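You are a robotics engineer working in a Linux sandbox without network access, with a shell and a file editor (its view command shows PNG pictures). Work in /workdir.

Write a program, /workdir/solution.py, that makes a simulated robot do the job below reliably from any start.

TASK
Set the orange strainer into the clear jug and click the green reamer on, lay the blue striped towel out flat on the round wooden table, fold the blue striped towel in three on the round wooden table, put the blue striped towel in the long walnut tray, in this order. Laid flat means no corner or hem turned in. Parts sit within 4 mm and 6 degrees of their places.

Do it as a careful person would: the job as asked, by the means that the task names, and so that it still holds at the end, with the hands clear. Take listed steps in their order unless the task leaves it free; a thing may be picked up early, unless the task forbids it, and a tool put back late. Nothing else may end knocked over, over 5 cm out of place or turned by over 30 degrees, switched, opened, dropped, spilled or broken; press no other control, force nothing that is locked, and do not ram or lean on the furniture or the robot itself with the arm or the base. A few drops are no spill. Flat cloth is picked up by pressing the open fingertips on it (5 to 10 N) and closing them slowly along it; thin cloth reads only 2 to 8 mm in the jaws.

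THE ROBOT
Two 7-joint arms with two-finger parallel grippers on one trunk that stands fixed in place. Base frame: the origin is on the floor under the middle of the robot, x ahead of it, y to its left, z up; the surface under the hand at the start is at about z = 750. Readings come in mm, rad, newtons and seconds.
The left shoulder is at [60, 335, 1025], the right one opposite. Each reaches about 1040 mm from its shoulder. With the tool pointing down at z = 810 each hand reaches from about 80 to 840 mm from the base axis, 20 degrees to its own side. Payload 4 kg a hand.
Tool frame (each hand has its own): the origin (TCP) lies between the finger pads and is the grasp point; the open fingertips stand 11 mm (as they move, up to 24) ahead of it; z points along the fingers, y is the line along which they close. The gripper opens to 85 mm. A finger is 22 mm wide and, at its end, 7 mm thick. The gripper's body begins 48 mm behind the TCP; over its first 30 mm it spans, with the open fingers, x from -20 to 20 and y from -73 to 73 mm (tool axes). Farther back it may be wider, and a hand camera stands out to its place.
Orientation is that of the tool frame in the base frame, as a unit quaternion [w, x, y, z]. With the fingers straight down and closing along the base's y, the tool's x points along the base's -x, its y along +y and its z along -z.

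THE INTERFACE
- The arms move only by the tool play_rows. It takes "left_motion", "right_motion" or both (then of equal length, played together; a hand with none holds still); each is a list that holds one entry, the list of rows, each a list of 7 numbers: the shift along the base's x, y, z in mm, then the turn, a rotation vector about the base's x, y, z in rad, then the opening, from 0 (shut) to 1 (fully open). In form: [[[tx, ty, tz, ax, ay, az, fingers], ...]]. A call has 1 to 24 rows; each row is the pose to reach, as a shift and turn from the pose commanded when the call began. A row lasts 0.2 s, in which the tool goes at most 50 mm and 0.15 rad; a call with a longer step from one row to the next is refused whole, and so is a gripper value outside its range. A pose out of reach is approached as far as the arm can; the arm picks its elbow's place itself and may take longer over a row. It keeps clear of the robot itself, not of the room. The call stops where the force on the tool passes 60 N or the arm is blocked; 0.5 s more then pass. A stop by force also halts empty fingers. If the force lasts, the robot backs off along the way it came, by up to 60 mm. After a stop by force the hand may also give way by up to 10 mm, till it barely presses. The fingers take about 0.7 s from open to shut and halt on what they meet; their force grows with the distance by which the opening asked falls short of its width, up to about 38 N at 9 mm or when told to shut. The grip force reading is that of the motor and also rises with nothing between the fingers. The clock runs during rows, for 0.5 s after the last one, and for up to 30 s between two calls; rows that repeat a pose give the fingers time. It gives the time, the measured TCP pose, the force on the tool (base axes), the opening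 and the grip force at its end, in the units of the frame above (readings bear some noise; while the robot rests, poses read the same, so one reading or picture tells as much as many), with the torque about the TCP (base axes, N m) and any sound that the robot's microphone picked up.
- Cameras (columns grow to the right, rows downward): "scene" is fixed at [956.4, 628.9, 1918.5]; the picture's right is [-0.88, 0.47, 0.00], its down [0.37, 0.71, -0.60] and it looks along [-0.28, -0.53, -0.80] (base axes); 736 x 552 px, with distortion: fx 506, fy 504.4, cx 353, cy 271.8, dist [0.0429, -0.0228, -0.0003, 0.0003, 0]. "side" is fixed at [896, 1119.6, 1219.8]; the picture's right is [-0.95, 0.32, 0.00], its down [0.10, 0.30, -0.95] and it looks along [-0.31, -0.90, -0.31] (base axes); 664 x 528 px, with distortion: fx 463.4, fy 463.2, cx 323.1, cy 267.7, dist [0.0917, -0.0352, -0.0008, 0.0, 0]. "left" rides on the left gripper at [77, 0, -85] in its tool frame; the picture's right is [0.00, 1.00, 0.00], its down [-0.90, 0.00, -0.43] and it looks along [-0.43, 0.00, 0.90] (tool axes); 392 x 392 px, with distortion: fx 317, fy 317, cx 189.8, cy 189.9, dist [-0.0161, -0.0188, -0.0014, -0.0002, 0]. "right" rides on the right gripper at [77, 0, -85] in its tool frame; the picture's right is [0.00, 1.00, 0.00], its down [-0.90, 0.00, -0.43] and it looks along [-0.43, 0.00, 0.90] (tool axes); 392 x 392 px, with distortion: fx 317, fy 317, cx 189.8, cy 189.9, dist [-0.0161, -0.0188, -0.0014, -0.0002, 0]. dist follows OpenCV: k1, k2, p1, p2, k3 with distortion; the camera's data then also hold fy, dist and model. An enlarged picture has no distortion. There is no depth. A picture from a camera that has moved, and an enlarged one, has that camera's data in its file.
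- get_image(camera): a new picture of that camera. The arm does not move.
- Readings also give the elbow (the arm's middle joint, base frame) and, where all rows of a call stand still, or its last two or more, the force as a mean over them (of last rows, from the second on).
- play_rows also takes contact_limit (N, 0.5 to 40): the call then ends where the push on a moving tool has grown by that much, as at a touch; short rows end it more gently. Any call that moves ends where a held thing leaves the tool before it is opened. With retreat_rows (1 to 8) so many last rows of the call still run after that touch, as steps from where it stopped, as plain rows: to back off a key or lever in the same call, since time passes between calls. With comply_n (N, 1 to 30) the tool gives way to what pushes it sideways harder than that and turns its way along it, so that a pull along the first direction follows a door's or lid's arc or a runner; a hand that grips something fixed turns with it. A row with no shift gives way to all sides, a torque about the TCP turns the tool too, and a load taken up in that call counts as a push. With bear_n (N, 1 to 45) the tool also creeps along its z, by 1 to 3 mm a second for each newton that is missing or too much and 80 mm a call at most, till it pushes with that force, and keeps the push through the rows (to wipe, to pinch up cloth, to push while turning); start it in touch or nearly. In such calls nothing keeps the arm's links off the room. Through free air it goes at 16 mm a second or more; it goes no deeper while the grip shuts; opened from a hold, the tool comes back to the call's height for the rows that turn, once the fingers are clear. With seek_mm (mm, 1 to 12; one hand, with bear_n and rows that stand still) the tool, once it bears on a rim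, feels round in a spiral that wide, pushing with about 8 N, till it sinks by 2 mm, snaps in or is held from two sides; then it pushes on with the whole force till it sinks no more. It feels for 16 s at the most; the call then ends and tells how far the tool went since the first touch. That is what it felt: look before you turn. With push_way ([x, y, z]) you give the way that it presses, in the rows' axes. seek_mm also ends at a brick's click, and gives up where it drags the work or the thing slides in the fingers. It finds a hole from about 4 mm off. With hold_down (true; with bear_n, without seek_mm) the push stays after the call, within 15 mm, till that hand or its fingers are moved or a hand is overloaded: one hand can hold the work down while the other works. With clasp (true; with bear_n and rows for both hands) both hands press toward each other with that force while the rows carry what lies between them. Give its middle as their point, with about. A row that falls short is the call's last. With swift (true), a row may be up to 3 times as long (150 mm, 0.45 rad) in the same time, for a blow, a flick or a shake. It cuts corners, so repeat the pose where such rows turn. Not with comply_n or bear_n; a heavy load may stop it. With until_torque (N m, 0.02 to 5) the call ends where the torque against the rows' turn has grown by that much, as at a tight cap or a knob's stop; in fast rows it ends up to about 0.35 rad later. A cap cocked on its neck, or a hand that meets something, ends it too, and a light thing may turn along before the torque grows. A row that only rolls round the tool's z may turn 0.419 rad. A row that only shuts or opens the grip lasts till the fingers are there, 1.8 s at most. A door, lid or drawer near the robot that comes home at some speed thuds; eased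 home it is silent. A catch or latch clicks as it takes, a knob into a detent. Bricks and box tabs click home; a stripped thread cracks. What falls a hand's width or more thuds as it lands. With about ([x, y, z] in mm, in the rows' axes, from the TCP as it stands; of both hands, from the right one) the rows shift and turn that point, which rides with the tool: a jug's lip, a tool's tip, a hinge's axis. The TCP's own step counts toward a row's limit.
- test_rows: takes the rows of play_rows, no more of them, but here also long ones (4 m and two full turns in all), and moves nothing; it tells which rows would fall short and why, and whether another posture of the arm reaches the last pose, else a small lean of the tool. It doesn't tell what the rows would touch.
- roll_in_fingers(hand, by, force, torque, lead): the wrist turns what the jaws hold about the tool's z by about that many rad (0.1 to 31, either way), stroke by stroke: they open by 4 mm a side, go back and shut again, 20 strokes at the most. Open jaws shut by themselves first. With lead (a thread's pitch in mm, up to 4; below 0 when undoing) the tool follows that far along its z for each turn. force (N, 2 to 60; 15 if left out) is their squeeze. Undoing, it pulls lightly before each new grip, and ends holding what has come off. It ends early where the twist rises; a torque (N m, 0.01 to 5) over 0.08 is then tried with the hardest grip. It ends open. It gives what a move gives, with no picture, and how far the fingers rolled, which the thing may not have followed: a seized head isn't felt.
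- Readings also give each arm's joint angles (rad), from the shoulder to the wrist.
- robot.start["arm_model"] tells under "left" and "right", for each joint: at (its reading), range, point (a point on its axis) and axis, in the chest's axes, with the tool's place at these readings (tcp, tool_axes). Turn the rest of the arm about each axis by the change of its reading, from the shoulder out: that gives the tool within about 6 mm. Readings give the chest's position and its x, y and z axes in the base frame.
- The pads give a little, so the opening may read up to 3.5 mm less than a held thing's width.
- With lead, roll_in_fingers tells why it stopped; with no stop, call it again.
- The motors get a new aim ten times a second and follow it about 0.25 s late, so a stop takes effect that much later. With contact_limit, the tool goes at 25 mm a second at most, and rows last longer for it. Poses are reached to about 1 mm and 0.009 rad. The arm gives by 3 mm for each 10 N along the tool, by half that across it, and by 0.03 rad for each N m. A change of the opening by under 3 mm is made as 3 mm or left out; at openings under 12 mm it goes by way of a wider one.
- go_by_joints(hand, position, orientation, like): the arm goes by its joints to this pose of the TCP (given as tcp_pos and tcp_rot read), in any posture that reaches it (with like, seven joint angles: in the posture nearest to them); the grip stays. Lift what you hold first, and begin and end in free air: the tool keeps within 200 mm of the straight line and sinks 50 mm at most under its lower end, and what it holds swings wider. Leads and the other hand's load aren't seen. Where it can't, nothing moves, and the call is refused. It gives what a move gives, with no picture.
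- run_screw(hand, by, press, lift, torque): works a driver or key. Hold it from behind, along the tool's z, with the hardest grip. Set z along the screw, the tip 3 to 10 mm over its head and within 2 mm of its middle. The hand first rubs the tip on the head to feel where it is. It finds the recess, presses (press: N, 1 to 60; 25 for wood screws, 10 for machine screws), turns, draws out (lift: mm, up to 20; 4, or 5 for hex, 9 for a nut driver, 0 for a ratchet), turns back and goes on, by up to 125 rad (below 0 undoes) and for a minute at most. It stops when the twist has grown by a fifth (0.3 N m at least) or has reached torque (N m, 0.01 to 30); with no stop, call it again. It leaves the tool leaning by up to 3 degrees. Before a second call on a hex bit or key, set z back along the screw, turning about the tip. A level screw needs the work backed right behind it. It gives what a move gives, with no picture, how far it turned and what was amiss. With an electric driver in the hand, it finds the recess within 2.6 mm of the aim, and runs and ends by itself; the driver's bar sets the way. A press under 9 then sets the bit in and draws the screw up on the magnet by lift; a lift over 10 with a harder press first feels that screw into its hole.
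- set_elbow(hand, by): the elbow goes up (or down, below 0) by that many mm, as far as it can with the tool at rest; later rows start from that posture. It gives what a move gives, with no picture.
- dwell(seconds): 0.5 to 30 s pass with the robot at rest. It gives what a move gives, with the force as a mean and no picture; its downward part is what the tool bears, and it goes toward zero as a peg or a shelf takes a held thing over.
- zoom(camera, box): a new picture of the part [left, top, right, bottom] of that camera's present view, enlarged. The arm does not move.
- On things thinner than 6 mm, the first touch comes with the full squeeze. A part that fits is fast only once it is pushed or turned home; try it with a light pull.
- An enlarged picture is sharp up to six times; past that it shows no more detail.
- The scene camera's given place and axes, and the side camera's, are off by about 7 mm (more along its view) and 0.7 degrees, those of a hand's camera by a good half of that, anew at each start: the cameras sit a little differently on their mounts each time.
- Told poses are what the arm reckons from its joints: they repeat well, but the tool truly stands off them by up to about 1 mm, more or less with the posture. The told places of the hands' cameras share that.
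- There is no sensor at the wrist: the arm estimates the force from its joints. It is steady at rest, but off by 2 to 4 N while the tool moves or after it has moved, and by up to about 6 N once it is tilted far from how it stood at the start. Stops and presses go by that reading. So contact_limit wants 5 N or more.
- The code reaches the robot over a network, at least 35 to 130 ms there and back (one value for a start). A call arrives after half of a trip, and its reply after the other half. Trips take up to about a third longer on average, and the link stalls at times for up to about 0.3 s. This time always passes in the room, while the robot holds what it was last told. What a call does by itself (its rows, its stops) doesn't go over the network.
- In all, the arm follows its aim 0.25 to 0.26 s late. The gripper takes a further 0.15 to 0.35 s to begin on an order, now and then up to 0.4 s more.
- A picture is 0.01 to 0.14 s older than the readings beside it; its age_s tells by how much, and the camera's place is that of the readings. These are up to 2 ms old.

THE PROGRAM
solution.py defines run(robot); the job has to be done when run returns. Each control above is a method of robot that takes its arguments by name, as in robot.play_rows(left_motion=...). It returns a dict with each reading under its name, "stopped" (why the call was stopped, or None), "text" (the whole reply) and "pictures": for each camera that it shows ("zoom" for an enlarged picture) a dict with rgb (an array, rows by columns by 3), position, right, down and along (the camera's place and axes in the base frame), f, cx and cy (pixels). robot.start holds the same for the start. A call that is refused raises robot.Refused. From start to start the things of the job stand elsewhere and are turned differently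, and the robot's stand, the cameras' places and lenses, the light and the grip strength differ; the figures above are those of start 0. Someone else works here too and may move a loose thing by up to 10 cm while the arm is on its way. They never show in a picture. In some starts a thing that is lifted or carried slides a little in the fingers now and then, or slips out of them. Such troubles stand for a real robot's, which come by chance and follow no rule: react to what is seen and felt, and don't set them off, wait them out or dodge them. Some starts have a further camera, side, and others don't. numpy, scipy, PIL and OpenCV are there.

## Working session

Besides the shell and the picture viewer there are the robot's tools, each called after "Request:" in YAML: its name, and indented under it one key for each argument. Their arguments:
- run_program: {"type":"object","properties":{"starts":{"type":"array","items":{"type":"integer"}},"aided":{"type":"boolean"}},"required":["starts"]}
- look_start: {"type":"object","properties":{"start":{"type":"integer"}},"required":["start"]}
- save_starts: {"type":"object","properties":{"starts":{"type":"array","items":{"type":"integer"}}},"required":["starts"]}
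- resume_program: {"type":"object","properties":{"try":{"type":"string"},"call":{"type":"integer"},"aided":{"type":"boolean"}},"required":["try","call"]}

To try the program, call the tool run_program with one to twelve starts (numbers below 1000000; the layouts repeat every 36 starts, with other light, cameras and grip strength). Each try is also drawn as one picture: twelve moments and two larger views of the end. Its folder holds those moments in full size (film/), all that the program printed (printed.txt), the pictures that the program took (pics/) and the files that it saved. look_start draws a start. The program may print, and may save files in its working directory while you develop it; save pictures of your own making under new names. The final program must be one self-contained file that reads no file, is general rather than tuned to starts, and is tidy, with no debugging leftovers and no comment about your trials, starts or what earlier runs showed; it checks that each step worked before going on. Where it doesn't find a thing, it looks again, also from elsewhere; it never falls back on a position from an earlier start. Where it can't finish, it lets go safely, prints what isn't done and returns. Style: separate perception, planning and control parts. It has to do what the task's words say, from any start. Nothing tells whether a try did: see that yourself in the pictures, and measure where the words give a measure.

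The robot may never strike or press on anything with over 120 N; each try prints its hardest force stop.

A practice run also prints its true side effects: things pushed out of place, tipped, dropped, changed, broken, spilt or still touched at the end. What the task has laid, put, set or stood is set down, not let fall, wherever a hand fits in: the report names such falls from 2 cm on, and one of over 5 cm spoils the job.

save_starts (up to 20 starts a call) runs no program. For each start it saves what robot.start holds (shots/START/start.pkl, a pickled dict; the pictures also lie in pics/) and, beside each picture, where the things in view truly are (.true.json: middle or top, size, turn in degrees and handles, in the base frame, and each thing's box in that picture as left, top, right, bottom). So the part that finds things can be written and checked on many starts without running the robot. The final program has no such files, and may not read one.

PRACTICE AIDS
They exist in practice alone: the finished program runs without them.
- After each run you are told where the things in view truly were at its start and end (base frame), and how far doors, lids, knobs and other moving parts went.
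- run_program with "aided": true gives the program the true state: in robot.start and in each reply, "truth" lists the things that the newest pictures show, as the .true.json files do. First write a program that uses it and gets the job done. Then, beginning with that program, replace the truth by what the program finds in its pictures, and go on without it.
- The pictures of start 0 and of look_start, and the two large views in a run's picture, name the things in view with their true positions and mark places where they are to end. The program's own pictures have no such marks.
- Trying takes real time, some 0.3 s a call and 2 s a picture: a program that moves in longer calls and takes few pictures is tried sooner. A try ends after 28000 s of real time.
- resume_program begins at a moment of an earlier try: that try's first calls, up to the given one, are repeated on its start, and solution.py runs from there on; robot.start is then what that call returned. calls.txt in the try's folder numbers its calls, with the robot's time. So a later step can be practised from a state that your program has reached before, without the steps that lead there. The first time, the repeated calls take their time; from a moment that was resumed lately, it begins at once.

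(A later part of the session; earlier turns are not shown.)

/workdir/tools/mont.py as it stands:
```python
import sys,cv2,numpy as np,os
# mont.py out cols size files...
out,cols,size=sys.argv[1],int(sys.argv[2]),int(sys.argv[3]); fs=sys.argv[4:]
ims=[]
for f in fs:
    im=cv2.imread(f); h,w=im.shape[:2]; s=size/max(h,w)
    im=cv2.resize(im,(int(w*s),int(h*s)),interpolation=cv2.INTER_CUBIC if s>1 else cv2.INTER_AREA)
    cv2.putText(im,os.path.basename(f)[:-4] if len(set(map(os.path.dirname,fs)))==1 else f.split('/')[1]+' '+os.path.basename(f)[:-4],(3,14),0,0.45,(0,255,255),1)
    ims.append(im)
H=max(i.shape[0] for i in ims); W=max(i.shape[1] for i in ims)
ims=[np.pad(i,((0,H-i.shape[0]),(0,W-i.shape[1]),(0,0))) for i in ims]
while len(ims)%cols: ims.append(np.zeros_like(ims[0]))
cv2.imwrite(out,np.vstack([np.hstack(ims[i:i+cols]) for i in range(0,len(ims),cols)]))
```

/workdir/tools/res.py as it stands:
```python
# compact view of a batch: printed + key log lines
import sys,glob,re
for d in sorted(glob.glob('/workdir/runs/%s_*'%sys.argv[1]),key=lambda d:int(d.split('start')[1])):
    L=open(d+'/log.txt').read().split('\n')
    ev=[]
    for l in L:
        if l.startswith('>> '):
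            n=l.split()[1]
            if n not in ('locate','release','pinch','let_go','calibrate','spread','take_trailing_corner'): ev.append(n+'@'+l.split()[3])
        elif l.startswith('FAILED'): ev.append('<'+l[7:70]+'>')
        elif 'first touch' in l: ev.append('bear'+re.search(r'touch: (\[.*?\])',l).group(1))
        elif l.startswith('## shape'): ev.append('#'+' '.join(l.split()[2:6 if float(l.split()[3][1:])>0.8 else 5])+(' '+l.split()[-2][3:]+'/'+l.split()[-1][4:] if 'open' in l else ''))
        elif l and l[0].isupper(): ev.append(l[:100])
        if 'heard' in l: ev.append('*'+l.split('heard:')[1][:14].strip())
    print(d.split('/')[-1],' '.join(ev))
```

Request:
run_program:
  starts: [200,217,228,240,245,256,287,295,302,311]

```text
start 200: the program ran to its end; ended at 362 s after 162 calls; force stops 0; side effects: none; picture: runs/057_start200/film.png
truly, at the start (base frame, mm): press jug middle [616.0, 9.0, 784.0], turned -90.0 degrees; press strainer middle [701.0, 9.0, 767.0], turned -90.0 degrees; reamer middle [656.0, 94.0, 776.0], turned -90.0 degrees; blue striped towel middle [586.0, -218.0, 770.0], its own corners [[476.0, -175.0, 756.0], [485.0, -283.0, 753.0], [614.0, -245.0, 780.0], [683.0, -155.0, 751.0]], 24% lying open; round wooden table top [833.0, -231.0, 750.0], turned -90.0 degrees; long walnut tray inside top [721.0, -506.0, 755.0], turned -90.0 degrees; press tray middle [656.0, 49.0, 756.0], turned -90.0 degrees
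truly, at the end (base frame, mm): press jug middle [620.0, 9.0, 784.0], turned -90.0 degrees; press strainer middle [620.0, 9.0, 817.0], turned -56.0 degrees; reamer middle [620.0, 9.0, 838.0], turned -114.0 degrees; blue striped towel middle [721.0, -503.0, 760.0], its own corners [[869.0, -568.0, 766.0], [584.0, -553.0, 775.0], [567.0, -428.0, 757.0], [860.0, -432.0, 756.0]], 34% lying open; round wooden table top [833.0, -231.0, 750.0], turned -90.0 degrees; long walnut tray inside top [721.0, -506.0, 755.0], turned -90.0 degrees; long walnut tray middle [721.0, -506.0, 762.0], turned -90.0 degrees
Trying anew: what the hands hold is not one whole hem
All steps are done.

start 217: the program ran to its end; ended at 353 s after 156 calls; force stops 0; side effects: none; picture: runs/057_start217/film.png
truly, at the start (base frame, mm): press jug middle [516.0, 59.0, 784.0], turned -90.0 degrees; press strainer middle [601.0, 59.0, 767.0], turned -90.0 degrees; reamer middle [556.0, 144.0, 776.0], turned -90.0 degrees; blue striped towel middle [486.0, -168.0, 770.0], its own corners [[376.0, -125.0, 756.0], [385.0, -233.0, 753.0], [514.0, -195.0, 780.0], [583.0, -105.0, 751.0]], 24% lying open; round wooden table top [733.0, -181.0, 750.0], turned -90.0 degrees; long walnut tray inside top [621.0, -456.0, 755.0], turned -90.0 degrees; press tray middle [556.0, 99.0, 756.0], turned -90.0 degrees
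truly, at the end (base frame, mm): press jug middle [518.0, 61.0, 784.0], turned -90.0 degrees; press strainer middle [517.0, 61.0, 817.0], turned -20.0 degrees; reamer middle [517.0, 61.0, 838.0], turned -119.0 degrees; blue striped towel middle [629.0, -458.0, 761.0], its own corners [[777.0, -391.0, 756.0], [484.0, -378.0, 756.0], [489.0, -533.0, 756.0], [753.0, -533.0, 763.0]], 33% lying open; round wooden table top [733.0, -181.0, 750.0], turned -90.0 degrees; long walnut tray inside top [621.0, -456.0, 755.0], turned -90.0 degrees; long walnut tray middle [621.0, -456.0, 762.0], turned -90.0 degrees
All steps are done.

start 228: the program ran to its end; ended at 20 s after 7 calls; force stops 0; side effects: none; picture: runs/057_start228/film.png
truly, at the start (base frame, mm): press jug middle [616.0, -141.0, 784.0], turned -90.0 degrees; press strainer middle [701.0, -141.0, 767.0], turned -90.0 degrees; reamer middle [656.0, -56.0, 776.0], turned -90.0 degrees; blue striped towel middle [586.0, -368.0, 770.0], its own corners [[476.0, -325.0, 756.0], [485.0, -433.0, 753.0], [614.0, -395.0, 780.0], [683.0, -305.0, 751.0]], 24% lying open; round wooden table top [833.0, -381.0, 750.0], turned -90.0 degrees; long walnut tray inside top [721.0, -656.0, 755.0], turned -90.0 degrees; press tray middle [656.0, -101.0, 756.0], turned -90.0 degrees
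truly, at the end (base frame, mm): press jug middle [616.0, -141.0, 784.0], turned -90.0 degrees; press strainer middle [701.0, -141.0, 767.0], turned -90.0 degrees; reamer middle [656.0, -56.0, 776.0], turned -90.0 degrees; blue striped towel middle [586.0, -368.0, 770.0], its own corners [[476.0, -325.0, 756.0], [485.0, -433.0, 753.0], [614.0, -395.0, 780.0], [683.0, -305.0, 751.0]], 24% lying open; round wooden table top [833.0, -381.0, 750.0], turned -90.0 degrees; long walnut tray inside top [721.0, -656.0, 755.0], turned -90.0 degrees; checked napkin middle [348.0, 536.0, 619.0], its own corners [[449.0, 600.0, 601.0], [445.0, 515.0, 601.0], [367.0, 398.0, 601.0], [273.0, 579.0, 605.0]], 29% lying open
Nothing is done: an arm fell short of its path.

start 240: the program ran to its end; ended at 2131 s after 919 calls; force stops 0; side effects: none; picture: runs/057_start240/film.png
truly, at the start (base frame, mm): press jug middle [666.0, 59.0, 784.0], turned -90.0 degrees; press strainer middle [751.0, 59.0, 767.0], turned -90.0 degrees; reamer middle [706.0, 144.0, 776.0], turned -90.0 degrees; blue striped towel middle [636.0, -168.0, 770.0], its own corners [[526.0, -125.0, 756.0], [535.0, -233.0, 753.0], [664.0, -195.0, 780.0], [733.0, -105.0, 751.0]], 24% lying open; round wooden table top [883.0, -181.0, 750.0], turned -90.0 degrees; long walnut tray inside top [771.0, -456.0, 755.0], turned -90.0 degrees; press tray middle [706.0, 99.0, 756.0], turned -90.0 degrees
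truly, at the end (base frame, mm): press jug middle [667.0, 60.0, 784.0], turned -90.0 degrees; press strainer middle [667.0, 60.0, 817.0], turned -80.0 degrees; reamer middle [667.0, 60.0, 838.0], turned -117.0 degrees; blue striped towel middle [816.0, -188.0, 767.0], its own corners [[617.0, -141.0, 751.0], [742.0, -75.0, 759.0], [1011.0, -295.0, 753.0], [857.0, -201.0, 757.0]], 29% lying open; round wooden table top [883.0, -181.0, 750.0], turned -90.0 degrees; long walnut tray inside top [771.0, -456.0, 755.0], turned -90.0 degrees
Trying anew: an arm fell short of its path
Trying anew: an arm fell short of its path
Trying anew: an arm fell short of its path
Trying anew: an arm fell short of its path
Trying anew: an arm fell short of its path
Trying anew: an arm fell short of its path
Trying anew: an arm fell short of its path
Trying anew: an arm fell short of its path
Trying anew: an arm fell short of its path
Trying anew: an arm fell short of its path
Trying anew: an arm fell short of its path
Trying anew: an arm fell short of its path
Trying anew: an arm fell short of its path
Trying anew: an arm fell short of its path
Trying anew: an arm fell short of its path
Trying anew: an arm fell short of its path
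Trying anew: an arm fell short of its path
Trying anew: an arm fell short of its path
Trying anew: an arm fell short of its path
Trying anew: an arm fell short of its path
Trying anew: an arm fell short of its path
Trying anew: an arm fell short of its path
Trying anew: an arm fell short of its path
Trying anew: an arm fell short of its path
Trying anew: an arm fell short of its path
Trying anew: an arm fell short of its path
Trying anew: an arm fell short of its path
Trying anew: an arm fell short of its path
Trying anew: an arm fell short of its path
Not done: lay the towel out flat; fold the towel in three; put the towel in the tray.

start 245: the program ran to its end; ended at 433 s after 183 calls; force stops 0; side effects: none; picture: runs/057_start245/film.png
truly, at the start (base frame, mm): press jug middle [516.0, 9.0, 784.0], turned -90.0 degrees; press strainer middle [601.0, 9.0, 767.0], turned -90.0 degrees; reamer middle [556.0, 94.0, 776.0], turned -90.0 degrees; blue striped towel middle [486.0, -218.0, 770.0], its own corners [[376.0, -175.0, 756.0], [385.0, -283.0, 753.0], [514.0, -245.0, 780.0], [583.0, -155.0, 751.0]], 24% lying open; round wooden table top [733.0, -231.0, 750.0], turned -90.0 degrees; long walnut tray inside top [621.0, -506.0, 755.0], turned -90.0 degrees; press tray middle [556.0, 49.0, 756.0], turned -90.0 degrees; long walnut tray middle [621.0, -506.0, 762.0], turned -90.0 degrees
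truly, at the end (base frame, mm): press jug middle [517.0, 10.0, 784.0], turned -90.0 degrees; press strainer middle [517.0, 10.0, 817.0], turned -86.0 degrees; reamer middle [517.0, 10.0, 838.0], turned -125.0 degrees; blue striped towel middle [632.0, -508.0, 762.0], its own corners [[759.0, -432.0, 756.0], [474.0, -500.0, 756.0], [486.0, -534.0, 771.0], [753.0, -573.0, 757.0]], 33% lying open; round wooden table top [733.0, -231.0, 750.0], turned -90.0 degrees; long walnut tray inside top [621.0, -506.0, 755.0], turned -90.0 degrees; long walnut tray middle [621.0, -506.0, 762.0], turned -90.0 degrees
All steps are done.

start 256: the program ran to its end; ended at 482 s after 207 calls; force stops 0; side effects: none; picture: runs/057_start256/film.png
truly, at the start (base frame, mm): press jug middle [666.0, 9.0, 784.0], turned -90.0 degrees; press strainer middle [751.0, 9.0, 767.0], turned -90.0 degrees; reamer middle [706.0, 94.0, 776.0], turned -90.0 degrees; blue striped towel middle [636.0, -218.0, 770.0], its own corners [[526.0, -175.0, 756.0], [535.0, -283.0, 753.0], [664.0, -245.0, 780.0], [733.0, -155.0, 751.0]], 24% lying open; round wooden table top [883.0, -231.0, 750.0], turned -90.0 degrees; long walnut tray inside top [771.0, -506.0, 755.0], turned -90.0 degrees; press tray middle [706.0, 49.0, 756.0], turned -90.0 degrees
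truly, at the end (base frame, mm): press jug middle [667.0, 10.0, 784.0], turned -90.0 degrees; press strainer middle [667.0, 10.0, 817.0], turned -48.0 degrees; reamer middle [667.0, 10.0, 838.0], turned -131.0 degrees; blue striped towel middle [780.0, -511.0, 761.0], its own corners [[896.0, -424.0, 756.0], [614.0, -507.0, 759.0], [641.0, -592.0, 763.0], [898.0, -588.0, 756.0]], 36% lying open; round wooden table top [883.0, -231.0, 750.0], turned -90.0 degrees; long walnut tray inside top [771.0, -506.0, 755.0], turned -90.0 degrees
All steps are done.

start 287: the program ran to its end; ended at 773 s after 460 calls; force stops 0; side effects: none; picture: runs/057_start287/film.png
truly, at the start (base frame, mm): press jug middle [616.0, -141.0, 784.0], turned -90.0 degrees; press strainer middle [701.0, -141.0, 767.0], turned -90.0 degrees; reamer middle [656.0, -56.0, 776.0], turned -90.0 degrees; blue striped towel middle [586.0, -368.0, 770.0], its own corners [[476.0, -325.0, 756.0], [485.0, -433.0, 753.0], [614.0, -395.0, 780.0], [683.0, -305.0, 751.0]], 24% lying open; round wooden table top [833.0, -381.0, 750.0], turned -90.0 degrees; long walnut tray inside top [721.0, -656.0, 755.0], turned -90.0 degrees; press tray middle [656.0, -101.0, 756.0], turned -90.0 degrees; long walnut tray middle [721.0, -656.0, 762.0], turned -90.0 degrees
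truly, at the end (base frame, mm): press jug middle [620.0, -139.0, 784.0], turned -90.0 degrees; press strainer middle [620.0, -139.0, 817.0], turned -67.0 degrees; reamer middle [620.0, -139.0, 838.0], turned -116.0 degrees; blue striped towel middle [638.0, -340.0, 751.0], its own corners [[420.0, -184.0, 751.0], [413.0, -473.0, 751.0], [853.0, -498.0, 751.0], [859.0, -215.0, 754.0]], 99% lying open; round wooden table top [833.0, -381.0, 750.0], turned -90.0 degrees; long walnut tray inside top [721.0, -656.0, 755.0], turned -90.0 degrees; checked napkin middle [348.0, 536.0, 619.0], its own corners [[449.0, 600.0, 601.0], [445.0, 515.0, 601.0], [367.0, 399.0, 601.0], [273.0, 579.0, 605.0]], 29% lying open
Trying anew: the left hand finds no way to [ 720. -211.  755.]
Trying anew: the left hand finds no way to [ 720. -211.  755.]
Trying anew: the left hand finds no way to [ 720. -212.  755.]
Trying anew: the left hand finds no way to [ 721. -211.  755.]
Trying anew: the left hand finds no way to [ 720. -212.  755.]
Trying anew: the left hand finds no way to [ 721. -211.  755.]
Trying anew: the left hand finds no way to [ 720. -212.  755.]
Trying anew: the left hand finds no way to [ 720. -212.  755.]
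Trying anew: the left hand finds no way to [ 720. -211.  755.]
Trying anew: the left hand finds no way to [ 720. -212.  755.]
Trying anew: the left hand finds no way to [ 720. -212.  755.]
Trying anew: the left hand finds no way to [ 720. -212.  755.]
Trying anew: the left hand finds no way to [ 721. -212.  755.]
Trying anew: the left hand finds no way to [ 721. -212.  755.]
Trying anew: the left hand finds no way to [ 720. -212.  755.]
Trying anew: the left hand finds no way to [ 721. -212.  755.]
Trying anew: the left hand finds no way to [ 721. -211.  755.]
Trying anew: the left hand finds no way to [ 720. -211.  755.]
Trying anew: the left hand finds no way to [ 721. -211.  755.]
Trying anew: the left hand finds no way to [ 720. -211.  755.]
Trying anew: the left hand finds no way to [ 720. -211.  755.]
Trying anew: the left hand finds no way to [ 721. -212.  755.]
Trying anew: the left hand finds no way to [ 720. -212.  755.]
Trying anew: the left hand finds no way to [ 720. -212.  755.]
Trying anew: the left hand finds no way to [ 721. -211.  755.]
Not done: fold the towel in three; put the towel in the tray.

start 295: the program ran to its end; ended at 394 s after 171 calls; force stops 0; side effects: none; picture: runs/057_start295/film.png
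truly, at the start (base frame, mm): press jug middle [566.0, 9.0, 784.0], turned -90.0 degrees; press strainer middle [651.0, 9.0, 767.0], turned -90.0 degrees; reamer middle [606.0, 94.0, 776.0], turned -90.0 degrees; blue striped towel middle [536.0, -218.0, 770.0], its own corners [[426.0, -175.0, 756.0], [435.0, -283.0, 753.0], [564.0, -245.0, 780.0], [633.0, -155.0, 751.0]], 24% lying open; round wooden table top [783.0, -231.0, 750.0], turned -90.0 degrees; long walnut tray inside top [671.0, -506.0, 755.0], turned -90.0 degrees; press tray middle [606.0, 49.0, 756.0], turned -90.0 degrees
truly, at the end (base frame, mm): press jug middle [567.0, 10.0, 784.0], turned -90.0 degrees; press strainer middle [567.0, 10.0, 817.0], turned -24.0 degrees; reamer middle [567.0, 10.0, 838.0], turned -118.0 degrees; blue striped towel middle [671.0, -503.0, 762.0], its own corners [[805.0, -440.0, 756.0], [525.0, -469.0, 756.0], [541.0, -578.0, 756.0], [812.0, -551.0, 757.0]], 33% lying open; round wooden table top [783.0, -231.0, 750.0], turned -90.0 degrees; long walnut tray inside top [671.0, -506.0, 755.0], turned -90.0 degrees; long walnut tray middle [671.0, -506.0, 762.0], turned -90.0 degrees
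All steps are done.

start 302: the program ran to its end; ended at 2079 s after 896 calls; force stops 0; side effects: none; picture: runs/057_start302/film.png
truly, at the start (base frame, mm): press jug middle [666.0, 9.0, 784.0], turned -90.0 degrees; press strainer middle [751.0, 9.0, 767.0], turned -90.0 degrees; reamer middle [706.0, 94.0, 776.0], turned -90.0 degrees; blue striped towel middle [636.0, -218.0, 770.0], its own corners [[526.0, -175.0, 756.0], [535.0, -283.0, 753.0], [664.0, -245.0, 780.0], [733.0, -155.0, 751.0]], 24% lying open; round wooden table top [883.0, -231.0, 750.0], turned -90.0 degrees; long walnut tray inside top [771.0, -506.0, 755.0], turned -90.0 degrees; press tray middle [706.0, 49.0, 756.0], turned -90.0 degrees
truly, at the end (base frame, mm): press jug middle [666.0, 8.0, 784.0], turned -92.0 degrees; press strainer middle [666.0, 8.0, 817.0], turned -45.0 degrees; reamer middle [666.0, 8.0, 838.0], turned -133.0 degrees; blue striped towel middle [791.0, -272.0, 760.0], its own corners [[702.0, -97.0, 753.0], [571.0, -203.0, 766.0], [851.0, -249.0, 756.0], [1008.0, -334.0, 751.0]], 59% lying open; round wooden table top [883.0, -231.0, 750.0], turned -90.0 degrees; long walnut tray inside top [771.0, -506.0, 755.0], turned -90.0 degrees
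Trying anew: an arm fell short of its path
Trying anew: an arm fell short of its path
Trying anew: an arm fell short of its path
Trying anew: an arm fell short of its path
Trying anew: an arm fell short of its path
Trying anew: an arm fell short of its path
Trying anew: an arm fell short of its path
Trying anew: an arm fell short of its path
Trying anew: an arm fell short of its path
Trying anew: an arm fell short of its path
Trying anew: an arm fell short of its path
Trying anew: an arm fell short of its path
Trying anew: an arm fell short of its path
Trying anew: an arm fell short of its path
Trying anew: an arm fell short of its path
Trying anew: an arm fell short of its path
Trying anew: an arm fell short of its path
Trying anew: an arm fell short of its path
Trying anew: an arm fell short of its path
Trying anew: an arm fell short of its path
Trying anew: an arm fell short of its path
Trying anew: an arm fell short of its path
Trying anew: an arm fell short of its path
Trying anew: an arm fell short of its path
Trying anew: an arm fell short of its path
Trying anew: an arm fell short of its path
Trying anew: an arm fell short of its path
Trying anew: an arm fell short of its path
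Trying anew: an arm fell short of its path
Not done: lay the towel out flat; fold the towel in three; put the towel in the tray.

start 311: the program ran to its end; ended at 2348 s after 946 calls; force stops 0; side effects: none; picture: runs/057_start311/film.png
truly, at the start (base frame, mm): press jug middle [616.0, -41.0, 784.0], turned -90.0 degrees; press strainer middle [701.0, -41.0, 767.0], turned -90.0 degrees; reamer middle [656.0, 44.0, 776.0], turned -90.0 degrees; blue striped towel middle [586.0, -268.0, 770.0], its own corners [[476.0, -225.0, 756.0], [485.0, -333.0, 753.0], [614.0, -295.0, 780.0], [683.0, -205.0, 751.0]], 24% lying open; round wooden table top [833.0, -281.0, 750.0], turned -90.0 degrees; long walnut tray inside top [721.0, -556.0, 755.0], turned -90.0 degrees
truly, at the end (base frame, mm): press jug middle [619.0, -40.0, 784.0], turned -90.0 degrees; press strainer middle [619.0, -40.0, 817.0], turned -38.0 degrees; reamer middle [619.0, -40.0, 838.0], turned -137.0 degrees; blue striped towel middle [498.0, -296.0, 755.0], its own corners [[451.0, -554.0, 755.0], [643.0, -392.0, 766.0], [458.0, -40.0, 753.0], [620.0, -185.0, 761.0]], 56% lying open; round wooden table top [833.0, -281.0, 750.0], turned -90.0 degrees; long walnut tray inside top [721.0, -556.0, 755.0], turned -90.0 degrees
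Trying anew: a pinch missed the cloth
Trying anew: the towel has not come open
Trying anew: the towel is not in view
Trying anew: what was held has slipped
Trying anew: a pinch missed the cloth
Trying anew: the other end of the short hem was not found
Trying anew: the other end of the short hem was not found
Trying anew: an arm fell short of its path
Trying anew: the left hand finds no way to [ 617. -389.  755.]
Not done: lay the towel out flat; fold the towel in three; put the towel in the tray.
```

```bash
cd /workdir; python3 tools/res.py 057 | sed 's/ #/\n   #/g' | awk '/^057/{n=0} {n++; if(n<14) print substr($0,1,230)}'; cat runs/057_start228/log.txt | cut -c1-330
```

```text
057_start200 take@20 set_on_base@26 bear[-0.3, -0.2, -7.1] take@38 set_on_base@45 press_reamer_down@57 *snap
   #1 A0.230 236x195 loosen@71
   #2 A0.558 452x213 take_hem@85 <what the hands hold is not one whole hem> put_down_what_is_held@94
   #3 A0.580 291x304 take_hem@104 lay_inward@110
   #4 A0.985 451x300 q446x296/11/54 fold@121
   #5 A0.353 162x304 stow@137
   #6 A0.328 157x312 END 362.3
057_start217 take@22 set_on_base@28 take@40 set_on_base@47 press_reamer_down@59 *snap
   #1 A0.222 237x197 loosen@73
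   #2 A0.512 440x208 take_hem@87 lay_inward@96
   #3 A0.946 441x301 q422x296/19/75 pull_straight@106
   #4 A0.987 452x300 q444x296/6/70 fold@114
   #5 A0.356 163x305 stow@131
   #6 A0.311 161x280 END 353.2
057_start228 END 20.3
057_start240 take@20 set_on_base@26 take@38 set_on_base@45 press_reamer_down@57 *snap
   #1 A0.207 237x196 loosen@71
   #2 A0.556 450x212 take_hem@85 <an arm fell short of its path> put_down_what_is_held@87
   #3 A0.554 448x211
   #4 A0.564 448x212 draw_out@107 <an arm fell short of its path> put_down_what_is_held@114
   #5 A0.463 468x187
   #6 A0.465 463x189
   #7 A0.472 467x187 draw_out@139 <an arm fell short of its path> put_down_what_is_held@146
   #8 A0.477 504x163
   #9 A0.477 501x164 draw_out@166 <an arm fell short of its path> put_down_what_is_held@173
   #10 A0.382 510x127
   #11 A0.384 508x128 draw_out@193 <an arm fell short of its path> put_down_what_is_held@201
   #12 A0.507 504x195
057_start245 take@20 set_on_base@26 take@37 set_on_base@44 press_reamer_down@56 *snap
   #1 A0.214 235x194 loosen@70
   #2 A0.520 447x207 take_hem@84 lay_inward@94
   #3 A0.948 444x296 q436x290/16/41 pull_straight@105
   #4 A0.952 448x295 q440x290/15/36 take_hem@113 lay_outward@121
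   #5 A0.948 442x297 q431x294/11/63 pull_straight@132
   #6 A0.963 445x297 q440x294/9/64 fold@141
   #7 A0.334 157x302 stow@158
   #8 A0.309 169x310 END 433.0
057_start256 take@23 set_on_base@29 take@40 set_on_base@47 press_reamer_down@59 *snap
   #1 A0.226 235x194 loosen@73
   #2 A0.532 454x210 take_hem@87 lay_inward@96
   #3 A0.939 440x299 q431x293/12/61 pull_straight@107
   #4 A0.967 450x305 q441x291/21/59 take_hem@116 lay_inward@123
   #5 A0.961 446x307 q438x295/15/72
   #6 A0.955 446x307 q437x294/24/49
   #7 A0.963 445x307 q438x295/15/79 pull_straight@142 take_hem@142 lay_inward@149
   #8 A0.946 438x302 q429x293/20/67 pull_straight@160
   #9 A0.972 448x299 q440x294/6/69 fold@168
   #10 A0.346 164x303 stow@183
   #11 A0.334 171x314 END 482.1
057_start287 take@21 set_on_base@27 take@39 set_on_base@46 press_reamer_down@58 *snap
   #1 A0.230 238x197 loosen@72
   #2 A0.556 454x216 take_hem@86 lay_inward@95
   #3 A0.930 429x302 q417x295/16/68 pull_straight@106
   #4 A0.981 452x300 q447x294/17/70 take_hem@115 lay_outward@123
   #5 A0.976 448x303 q441x297/18/0
   #6 A0.972 448x303 q440x296/18/49 pull_straight@138
   #7 A0.982 451x302 q445x295/16/0
   #8 A0.982 450x302 q444x294/13/59 fold@151 <the left hand finds no way to [ 720. -211.  755.]> put_down_what_is_held@151
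   #9 A0.982 451x302 q446x295/16/0
   #10 A0.981 449x301 q444x295/13/61 fold@163 <the left hand finds no way to [ 720. -211.  755.]> put_down_what_is_held@163
   #11 A0.982 450x302 q445x295/17/0
   #12 A0.981 450x301 q444x295/13/60 fold@175 <the left hand finds no way to [ 720. -212.  755.]> put_down_what_is_held@175
057_start295 take@20 set_on_base@26 take@37 set_on_base@44 press_reamer_down@56 *snap
   #1 A0.232 237x196 loosen@70
   #2 A0.541 456x212 take_hem@85 lay_inward@94
   #3 A0.966 446x300 q442x295/23/47 pull_straight@105
   #4 A0.976 450x300 q444x294/15/50 take_hem@114 lay_outward@121
   #5 A0.974 447x300 q443x295/10/63 fold@131
   #6 A0.331 155x308 stow@146
   #7 A0.312 159x295 END 394.0
057_start302 take@21 set_on_base@27 take@39 set_on_base@46 press_reamer_down@58 *snap
   #1 A0.230 237x195 loosen@72
   #2 A0.535 451x213 take_hem@86 <an arm fell short of its path> put_down_what_is_held@88
   #3 A0.537 453x213
   #4 A0.540 448x214 draw_out@108 <an arm fell short of its path> put_down_what_is_held@115
   #5 A0.379 186x498
   #6 A0.369 186x472
   #7 A0.379 186x494 draw_out@141 <an arm fell short of its path> put_down_what_is_held@148
   #8 A0.314 461x165 draw_out@164 <an arm fell short of its path> put_down_what_is_held@171
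   #9 A0.363 467x155
   #10 A0.362 477x155
   #11 A0.364 474x155 draw_out@196 <an arm fell short of its path> put_down_what_is_held@203
   #12 A0.292 503x120 draw_out@219 <an arm fell short of its path> put_down_what_is_held@226
057_start311 take@20 set_on_base@26 take@38 set_on_base@45 press_reamer_down@57 *snap
   #1 A0.232 238x196 loosen@71
   #2 A0.541 448x208 take_hem@85 <a pinch missed the cloth> put_down_what_is_held@92
   #3 A0.570 455x208
   #4 A0.572 450x208 draw_out@113
   #5 A0.214 223x187 lay_doubled@130 find_other_end@136
   #6 A0.141 174x247 lay_outward@147
   #7 A0.921 447x298 q422x295/31/46 pull_straight@159
   #8 A0.933 449x298 q421x293/19/54 take_hem@167 lay_inward@173
   #9 A0.945 440x301 q420x293/17/52 pull_straight@184
   #10 A0.972 449x300 q442x293/16/48 take_hem@192 lay_outward@201
   #11 A0.976 448x300 q439x297/12/0
   #12 A0.979 448x301 q437x297/13/62 fold@216
      1    5.7 n21 | l [ 479.4  232.1 1018.4] F[-1.8 -0.8  0.7] w85.2 g0 s8 | r [ 449.5 -139.8 1166.6] F[ 0.4  1.5 -0.5] w85.2 g0 s39
      2   10.4 n21 | l [ 390.3  425.4 1028.7] F[-0.6 -0.5 -0.5] w85.2 g0 s-1 | r [ 553.6   38.6 1258.4] F[ 0.7 -0.8  0.1] w85.2 g0 s70
      4   13.1 elbow right 47 -> s26 
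      5   16.3 n9 | r [ 567.5 -243.9 1260.4] F[-0.2 -1.4 -0.5] w85.2 g0 s20
      7   20.3 n9 | r [ 569.8 -500.6 1261.2] F[-0.2  1.4 -1.2] w85.2 g0 s75 right hand out of reach, approached as far as the arm can: row 8 (row 8: joint 1, 6 at its end (1 is at the shoulder); short by 32.0 mm and 0.052 rad)
      J [-11.   6.   6. 103.  -1.  71.  17.] [-175.  -37.  -83.   43.  -69.  116.   34.] [ 106.1  344.  1443.3] [ 318. -297. 1355.]
END 20.3
```

```bash
cd /workdir && grep -n -A22 ">> take_hem" runs/057_start240/log.txt | head -60 | cut -c1-420; echo; grep -B3 -A16 ">> take_hem" runs/057_start302/log.txt | head -24 | cut -c1-420
```

```text
101:>> take_hem call 85 t165
102->> pinch call 85 t165
103-     86  171.2 n14 | l [523.1  78.  973.4] F[-2.1  1.3 -2.7] w60.5 g0 s42 | r [ 569.1 -203.3 1025.9] F[ 0.6 -1.1  0.5] w60.5 g0 s23
104-     87  173.2 n14 | l [531.5  53.9 969. ] F[-1.4  1.3 -2.3] w57.2 g0 s73 | r [ 578.  -208.1 1002.1] F[-0.5 -1.2  1.4] w57.2 g0 s25 left hand out of reach, approached as far as the arm can: row 2 (row 2: joint 1 at its end (1 is at the shoulder); short by 30.0 mm and 0.087 rad)
105-      J [175. -61.  92.  72.  62.  97.   0.] [ 34.  36.  40.  72. -22.  81. -51.] [ 423.9  347.1 1234.9] [ 267.8 -196.  1365.1]
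106-!! pinch: StepFailed('an arm fell short of its path')
107-!! take_hem: StepFailed('an arm fell short of its path')
108-FAILED an arm fell short of its path
109->> put_down_what_is_held call 87 t173
110-     88  174.2 n1 | l [531.4  53.9 969. ] F[-1.4  1.2 -2.2] w62.3 g0 s73
111-     89  175.1 elbow left 136 -> s70 
112-     90  178.9 n14 | l [ 394.3  417.4 1028.7] F[-1.4 -0.9 -2.5] w85.3 g0 s60
113-     91  180.2 n1 | r [ 577.7 -208.1 1002.5] F[ 0.8 -3.4  0.3] w62.3 g0 s25
114-     92  183.5 n12 | r [ 390.8 -425.3 1029.1] F[ 0.1 -3.3  1.6] w85.3 g0 s6
115-     93  187.3 n11 | r [ 619.1 -174.1 1199.4] F[0.3 0.1 0.4] w85.3 g0 s16
116-     95  189.6 n6 | r [ 436.2 -174.7 1172.7] F[ 0.2 -3.1  2.3] w85.3 g0 s-4
117-## shape 3 A0.554 448x211 q406x171/52/0 h[160] cut 57 [([584, -236], 1, 1), ([975, -319], -1, 1), ([570, -82], -1, 1)] 
118-     97  193.8 n10 | r [ 761.6 -199.5 1261.4] F[ 0.9 -2.4  0.1] w85.3 g0 s17
119-     99  196.4 n5 | r [ 665.1 -175.3 1249.8] F[ 0.  -1.3  1. ] w85.3 g0 s13
120-## shape 4 A0.564 448x212 q413x164/60/46 h[163, 155] cut 0 [([581, -239], 1, 1), ([670, -243], -1, 0), ([975, -322], -1, 1), ([1012, -162], 1, 1), ([570, -84], -1, 1)] 
121->> pinch call 100 t196
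122-    101  201.9 n13 | r [ 632.  -138.5 1091.9] F[ 0.5 -1.   0.7] w64.4 g0 s26
123-    102  205.8 n13 | r [ 589.5 -103.3  802.1] F[0.3 0.7 0.8] w46.4 g0 s30

     83  170.4 n13 | r [ 668.4 -223.2 1200.7] F[ 0.8  2.  -1.6] w83.2 g0 s-19
     85  173.2 n6 | r [ 487.1 -222.1 1173.4] F[ 1.7  1.8 -3. ] w83.2 g0 s10
## shape 2 A0.535 451x213 q399x184/56/71 h[165, 156] cut 0 [([575, -283], 1, 1), ([667, -286], -1, 0), ([950, -382], -1, 1), ([1009, -223], 1, 0), ([568, -127], -1, 1)] 
>> take_hem call 86 t173
>> pinch call 86 t173
     87  180.2 n14 | l [519.9  53.  973.9] F[0.1 0.6 0.1] w60.5 g0 s68 | r [ 562.  -248.1 1027.4] F[-0.2  1.5 -0.4] w60.1 g0 s-15 left hand out of reach, approached as far as the arm can: row 14 (row 14: joint 1 at its end (1 is at the shoulder); short by 4.0 mm and 0.017 rad)
      J [175. -58.  94.  74.  58.  95.  -4.] [ -5.  30. -24.  72.  12.  80. -65.] [ 414.1  347.2 1251.9] [ 269.9 -353.  1389. ]
     88  181.4 n14 | l [521.2  52.2 974. ] F[1.2 0.3 0.5] w57.1 g0 s69 | r [ 566.1 -251.1 1013.9] F[-0.9  0.7  0.2] w57.1 g0 s-14 left hand out of reach, approached as far as the arm can: row 1 (row 1: joint 1 at its end (1 is at the shoulder); short by 33.0 mm and 0.105 rad)
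      J [175. -58.  94.  74.  58.  95.  -4.] [ -4.  31. -23.  73.  12.  78. -69.] [ 414.9  345.  1251.1] [ 275. -352. 1386.]
!! pinch: StepFailed('an arm fell short of its path')
!! take_hem: StepFailed('an arm fell short of its path')
FAILED an arm fell short of its path
>> put_down_what_is_held call 88 t181
     89  182.6 n1 | l [521.1  52.2 974. ] F[1.2 0.3 0.6] w62.4 g0 s69
     90  183.4 elbow left 124 -> s69 
     91  186.9 n13 | l [ 393.5  416.4 1028.5] F[ 0.9  0.5 -0.7] w85.3 g0 s60
     92  188.1 n1 | r [ 566.2 -251.  1014.1] F[-0.8  0.7 -0.7] w61.9 g0 s-14
     93  191.3 n11 | r [ 388.9 -425.3 1029. ] F[-0.8  1.2 -0.3] w82.7 g0 s-5
     94  194.2 n10 | r [ 609.7 -223.7 1200.8] F[ 0.9  0.8 -3.7] w82.7 g0 s-15
     96  196.3 n6 | r [ 425.9 -223.7 1174.8] F[ 1.7  2.2 -4.1] w85.3 g0 s24
```

```bash
cd /workdir && grep -A14 ">> draw_out" runs/057_start240/log.txt | head -17 | cut -c1-420; python3 tools/res.py 057 | grep start311 | sed 's/ #/\n   #/g' | cut -c1-230 | sed -n 12,60p
```

```text
>> draw_out call 107 t217
    108  222.7 n20 | r [ 525.1  -56.9 1165.6] F[ 0.9 -0.8 -0.9] w2.9 g8 s22
    109  227.4 n20 | r [ 489.6  -40.3 1337.8] F[ 0.8 -2.   1.1] w2.5 g7 s7
    110  231.7 n12 | r [ 489.   -40.4 1338.1] F[2.9 0.4 1.4] w2.5 g8 s7
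    111  235.7 n13 | r [ 721.9 -162.5 1083.4] F[-0.4 -1.3 -0.6] w2.5 g8 s10
    112  239.0 n13 | r [ 971.  -301.2  788.7] F[ 1.2 -1.9  0. ] w2.5 g7 s4
    113  241.3 elbow left 103 -> s13 
    114  245.0 n16 | l [536.1  55.8 967.3] F[-1.1  1.2 -2. ] w85.3 g0 s69 left hand out of reach, approached as far as the arm can: row 11 (row 11: joint 1 at its end (1 is at the shoulder); short by 24.0 mm and 0.035 rad)
      J [175. -59.  96.  72.  59.  94. -40.] [  1.  78.   7.  28. -18.  35. 103.] [ 418.1  346.2 1246. ] [ 471.  -325.  1113.1]
FAILED an arm fell short of its path
>> put_down_what_is_held call 114 t245
    115  245.8 n1 | l [536.1  55.9 967.6] F[-1.1  1.1 -2.1] w85.3 g0 s69
    116  246.6 elbow left 123 -> s69 
    117  250.0 n11 | l [ 393.5  416.7 1029.5] F[-1.3 -0.6 -0.2] w85.3 g0 s75
>> let_go call 117 t250
--
>> draw_out call 139 t291
   #11 A0.976 448x300 q439x297/12/0
   #12 A0.979 448x301 q437x297/13/62 fold@216
   #13 A0.317 150x306 stow@233
   #14 A0.273 190x267 loosen@253
   #15 A0.392 359x241
   #16 A0.413 349x235 draw_out@279
   #17 A0.074 202x70 draw_out@289
   #18 A0.076 192x74 draw_out@299
   #19 A0.041 166x35 <the towel has not come open> put_down_what_is_held@309
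   #20 A0.279 147x367
   #21 A0.266 149x361 draw_out@329 <the towel is not in view> put_down_what_is_held@338
   #22 A0.308 183x265
   #23 A0.309 178x284 loosen@351
   #24 A0.255 277x186 draw_out@373
   #25 A0.211 208x207 draw_out@383
   #26 A0.192 208x195 draw_out@393
   #27 A0.181 209x175 lay_doubled@410 find_other_end@417
   #28 A0.116 145x219 lay_outward@428 <what was held has slipped> put_down_what_is_held@430
   #29 A0.191 320x138 draw_out@447
   #30 A0.093 119x149 lay_doubled@462 find_other_end@469
   #31 A0.180 140x256 lay_outward@480
   #32 A0.939 447x295 q440x288/15/44
   #33 A0.935 448x294 q439x288/15/47 pull_straight@494
   #34 A0.945 452x295 q439x289/9/42
   #35 A0.943 450x294 q441x289/9/52 take_hem@507 lay_inward@514
   #36 A0.961 448x300 q441x293/21/47 pull_straight@525
   #37 A0.969 451x298 q442x295/16/47 take_hem@533 lay_outward@541
   #38 A0.954 444x298 q431x294/16/46 pull_straight@552
   #39 A0.976 450x299 q443x297/13/36
   #40 A0.973 450x299 q445x295/13/42 take_hem@564 lay_inward@572
   #41 A0.893 417x300 q397x296/11/60 pull_straight@584
   #42 A0.897 418x300 q395x297/11/61 take_hem@593 <a pinch missed the cloth> put_down_what_is_held@601
   #43 A0.890 413x301 q393x296/20/40 take_hem@610 lay_inward@617
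   #44 A0.847 398x302 q393x284/21/54 take_hem@628 lay_inward@634
   #45 A0.862 401x301 q394x296/23/46 draw_out@651
   #46 A0.145 224x124 draw_out@661
   #47 A0.174 226x147 draw_out@671
   #48 A0.167 213x147 lay_doubled@687 find_other_end@693
   #49 A0.048 130x93 <the other end of the short hem was not found> put_down_what_is_held@698
   #50 A0.334 389x184
   #51 A0.382 489x186 draw_out@718
   #52 A0.152 132x252 draw_out@728
   #53 A0.163 136x266 draw_out@738
   #54 A0.180 130x280 lay_doubled@753 find_other_end@759
   #55 A0.215 257x151 <the other end of the short hem was not found> put_down_what_is_held@764
   #56 A0.502 426x234
   #57 A0.536 477x236
   #58 A0.539 475x236 draw_out@788
   #59 A0.173 149x237 draw_out@798
```

```bash
cd /workdir && python3 tools/mont.py view/m.png 6 400 runs/057_start200/shape05.jpg runs/057_start217/shape05.jpg runs/057_start245/shape07.jpg runs/057_start256/shape10.jpg runs/057_start295/shape06.jpg runs/057_start311/shape13.jpg runs/057_start200/shape06.jpg runs/057_start217/shape06.jpg runs/057_start245/shape08.jpg runs/057_start256/shape11.jpg runs/057_start295/shape07.jpg runs/057_start311/shape14.jpg; for s in 240 302 287 200; do sed -n 1,3p runs/057_start$s/log.txt | cut -c1-160; done; grep -A9 ">> take_hem" runs/057_start311/log.txt | head -10 | cut -c1-200;  grep -A12 ">> take_hem" runs/057_start200/log.txt | head -14 | cut -c1-200
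```

```text
      1    2.6 elbow left 87 -> s10 
      2    8.5 n23 | l [ 442.5  323.9 1046.3] F[-1.6 -1.  -2.7] w85.3 g0 s18 | r [ 479.8  -52.2 1133.9] F[-0.6 -0.7 -0.7] w85.3 g0 s-8
      3   13.7 n23 | l [ 394.2  416.8 1028.7] F[ 0.7 -1.2 -0.1] w85.3 g0 s3 | r [ 553.7   38.2 1258.2] F[-0.8 -2.3  0.3] w85.3 g0 s0
      1    2.8 elbow left 110 -> s10 
      2    8.9 n24 | l [ 439.4  328.1 1026.4] F[1.2 0.4 0.2] w85.3 g0 s28 | r [ 458.2 -118.7 1153.4] F[-0.1 -0.4 -1.9] w85.3 g0 s-16
      3   14.0 n23 | l [ 394.1  416.9 1028.5] F[0.6 0.1 1.5] w85.3 g0 s5 | r [ 554.1   38.9 1258.5] F[ 0.5  1.2 -2. ] w85.3 g0 s-14
      1    5.0 n18 | l [ 439.2  152.7 1041.9] F[-2.  -0.9  0.1] w85.1 g0 s10 | r [ 505.5 -323.8 1060.8] F[-1.7 -0.5  0.7] w85.1 g0 s13
      2    9.1 n17 | l [ 416.3  282.3 1035.7] F[-3.8 -1.1  0. ] w85.1 g0 s2 | r [ 531.7 -147.5 1157.2] F[-2.1  1.5 -0.3] w85.1 g0 s9
      3   13.2 n17 | l [ 390.4  425.5 1028.4] F[-5.1 -0.7 -0.3] w85.1 g0 s-1 | r [ 554.4   38.4 1259.5] F[-1.9  0.7  1.2] w85.1 g0 s6
      1    5.5 n21 | l [ 395.6  294.8 1081.2] F[0.8 1.3 0.4] w85.2 g0 s3 | r [ 537.6  -65.1 1096.7] F[-0.5 -0.2 -1.2] w85.2 g0 s-12
      2   10.2 n21 | l [ 389.   425.4 1028.6] F[ 0.3 -0.6  0.2] w85.2 g0 s1 | r [ 554.5   38.6 1258.7] F[-0.7 -0.2  0. ] w85.2 g0 s-3
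      4   12.9 n9 | r [ 567.3 -244.7 1260.8] F[-0.8 -0.3 -0.8] w85.2 g0 s1
>> take_hem call 85 t170
>> pinch call 85 t170
     86  176.5 n13 | l [486.8  31.3 975.2] F[-0.3  0.6 -0.1] w62.3 g0 s13 | r [ 512.3 -297.8 1031.2] F[-0.6  0.   0.5] w60.0 g0 s-13
     87  180.2 n12 | l [ 544.1 -198.3  802.2] F[ 0.3  1.9 -1.1] w46.4 g0 s26 | r [ 546.8 -323.5  804.2] F[0.6 0.4 0.3] w45.5 g0 s-21
     88  182.6 n9 | l [ 544.6 -198.7  772.5] F[-0.9  0.9  4. ] w46.4 g0 s26 | r [ 548.1 -324.   774.8] F[-0.5  0.6  6.6] w46.4 g1 s-21
     89  184.4 n1 | l [ 545.8 -199.   775.7] F[1.9 0.3 6.1] w12.5 g1 s26 | r [ 550.5 -323.8  777.2] F[ 1.3  0.8 10.2] w13.6 g2 s-21
     90  185.1 n1 | l [ 545.6 -198.7  775.7] F[ 1.6 -0.4  3.9] w12.5 g0 s26 | r [ 547.9 -324.4  777.4] F[1.1 1.2 4.1] w13.3 g0 s-21
     91  190.7 n1 | l [ 545.3 -199.2  775.6] F[1.3 1.  3.7] w4.1 g2 s26 | r [ 548.3 -324.6  777.3] F[ 0.6 -0.2  4. ] w0.0 g20 s-21
     92  193.1 n3 | l [ 544.1 -198.1  797. ] F[-1.2 -0.3 -2. ] w2.0 g25 s26 | r [ 547.2 -323.6  799.7] F[-1.4 -0.5  0.5] w0.0 g20 s-20
!! pinch: StepFailed('a pinch missed the cloth')
>> take_hem call 85 t165
>> pinch call 85 t165
     86  170.9 n14 | l [487.8  52.6 973.6] F[-0.4  0.3  0.3] w60.5 g0 s16 | r [ 515.8 -242.4 1025.8] F[-0.8  0.4  0.4] w60.0 g0 s9
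     87  174.3 n14 | l [ 544.2 -131.8  803.5] F[-1.1  0.9 -0.2] w45.1 g0 s47 | r [ 544.1 -256.9  801. ] F[ 0.5 -0.3 -0.3] w45.1 g0 s17
     88  176.7 n9 | l [ 544.2 -132.2  774.4] F[-1.5  1.5  6.5] w45.6 g0 s48 | r [ 545.6 -256.9  772.9] F[-1.4 -0.7  9. ] w45.6 g1 s17
     89  178.8 n1 | l [ 546.8 -131.9  776.6] F[1.3 0.6 6.5] w12.7 g1 s48 | r [ 547.8 -256.5  775.6] F[-1.  -0.4 11.5] w12.5 g8 s17
     90  179.6 n1 | l [ 546.4 -131.9  776.7] F[1.  0.6 4.3] w12.7 g1 s48 | r [ 546.6 -256.7  775.6] F[ 0.5 -0.3  4.4] w12.5 g8 s17
     91  185.1 n1 | l [ 545.4 -131.8  776.6] F[0.6 1.1 6. ] w5.3 g4 s48 | r [ 545.9 -257.1  775.5] F[-0.3  0.4  5.1] w9.6 g25 s17
     92  186.8 n3 | l [ 543.4 -131.8  798.1] F[-1.6 -0.6 -1.5] w2.4 g30 s48 | r [ 544.8 -256.7  797.1] F[-0.2 -0.5 -1.2] w9.1 g24 s17
     93  187.7 n2 | l [ 543.5 -131.1  837.2] F[ 1.4  1.4 -0.5] w2.4 g29 s47 | r [ 544.8 -257.1  837.1] F[ 0.3 -0.2 -1.6] w9.1 g25 s17
>> spread call 93 t188
     94  189.9 n15 | l [ 543.4 -101.3  838.1] F[-1.8  0.3 -1.2] w2.4 g28 s47 | r [ 545.9 -286.9  837.5] F[ 0.4 -1.  -1.3] w9.1 g25 s17 stopped in row 8 (left hand): CONTACT
!! take_hem: StepFailed('what the hands hold is not one whole hem')
--
```

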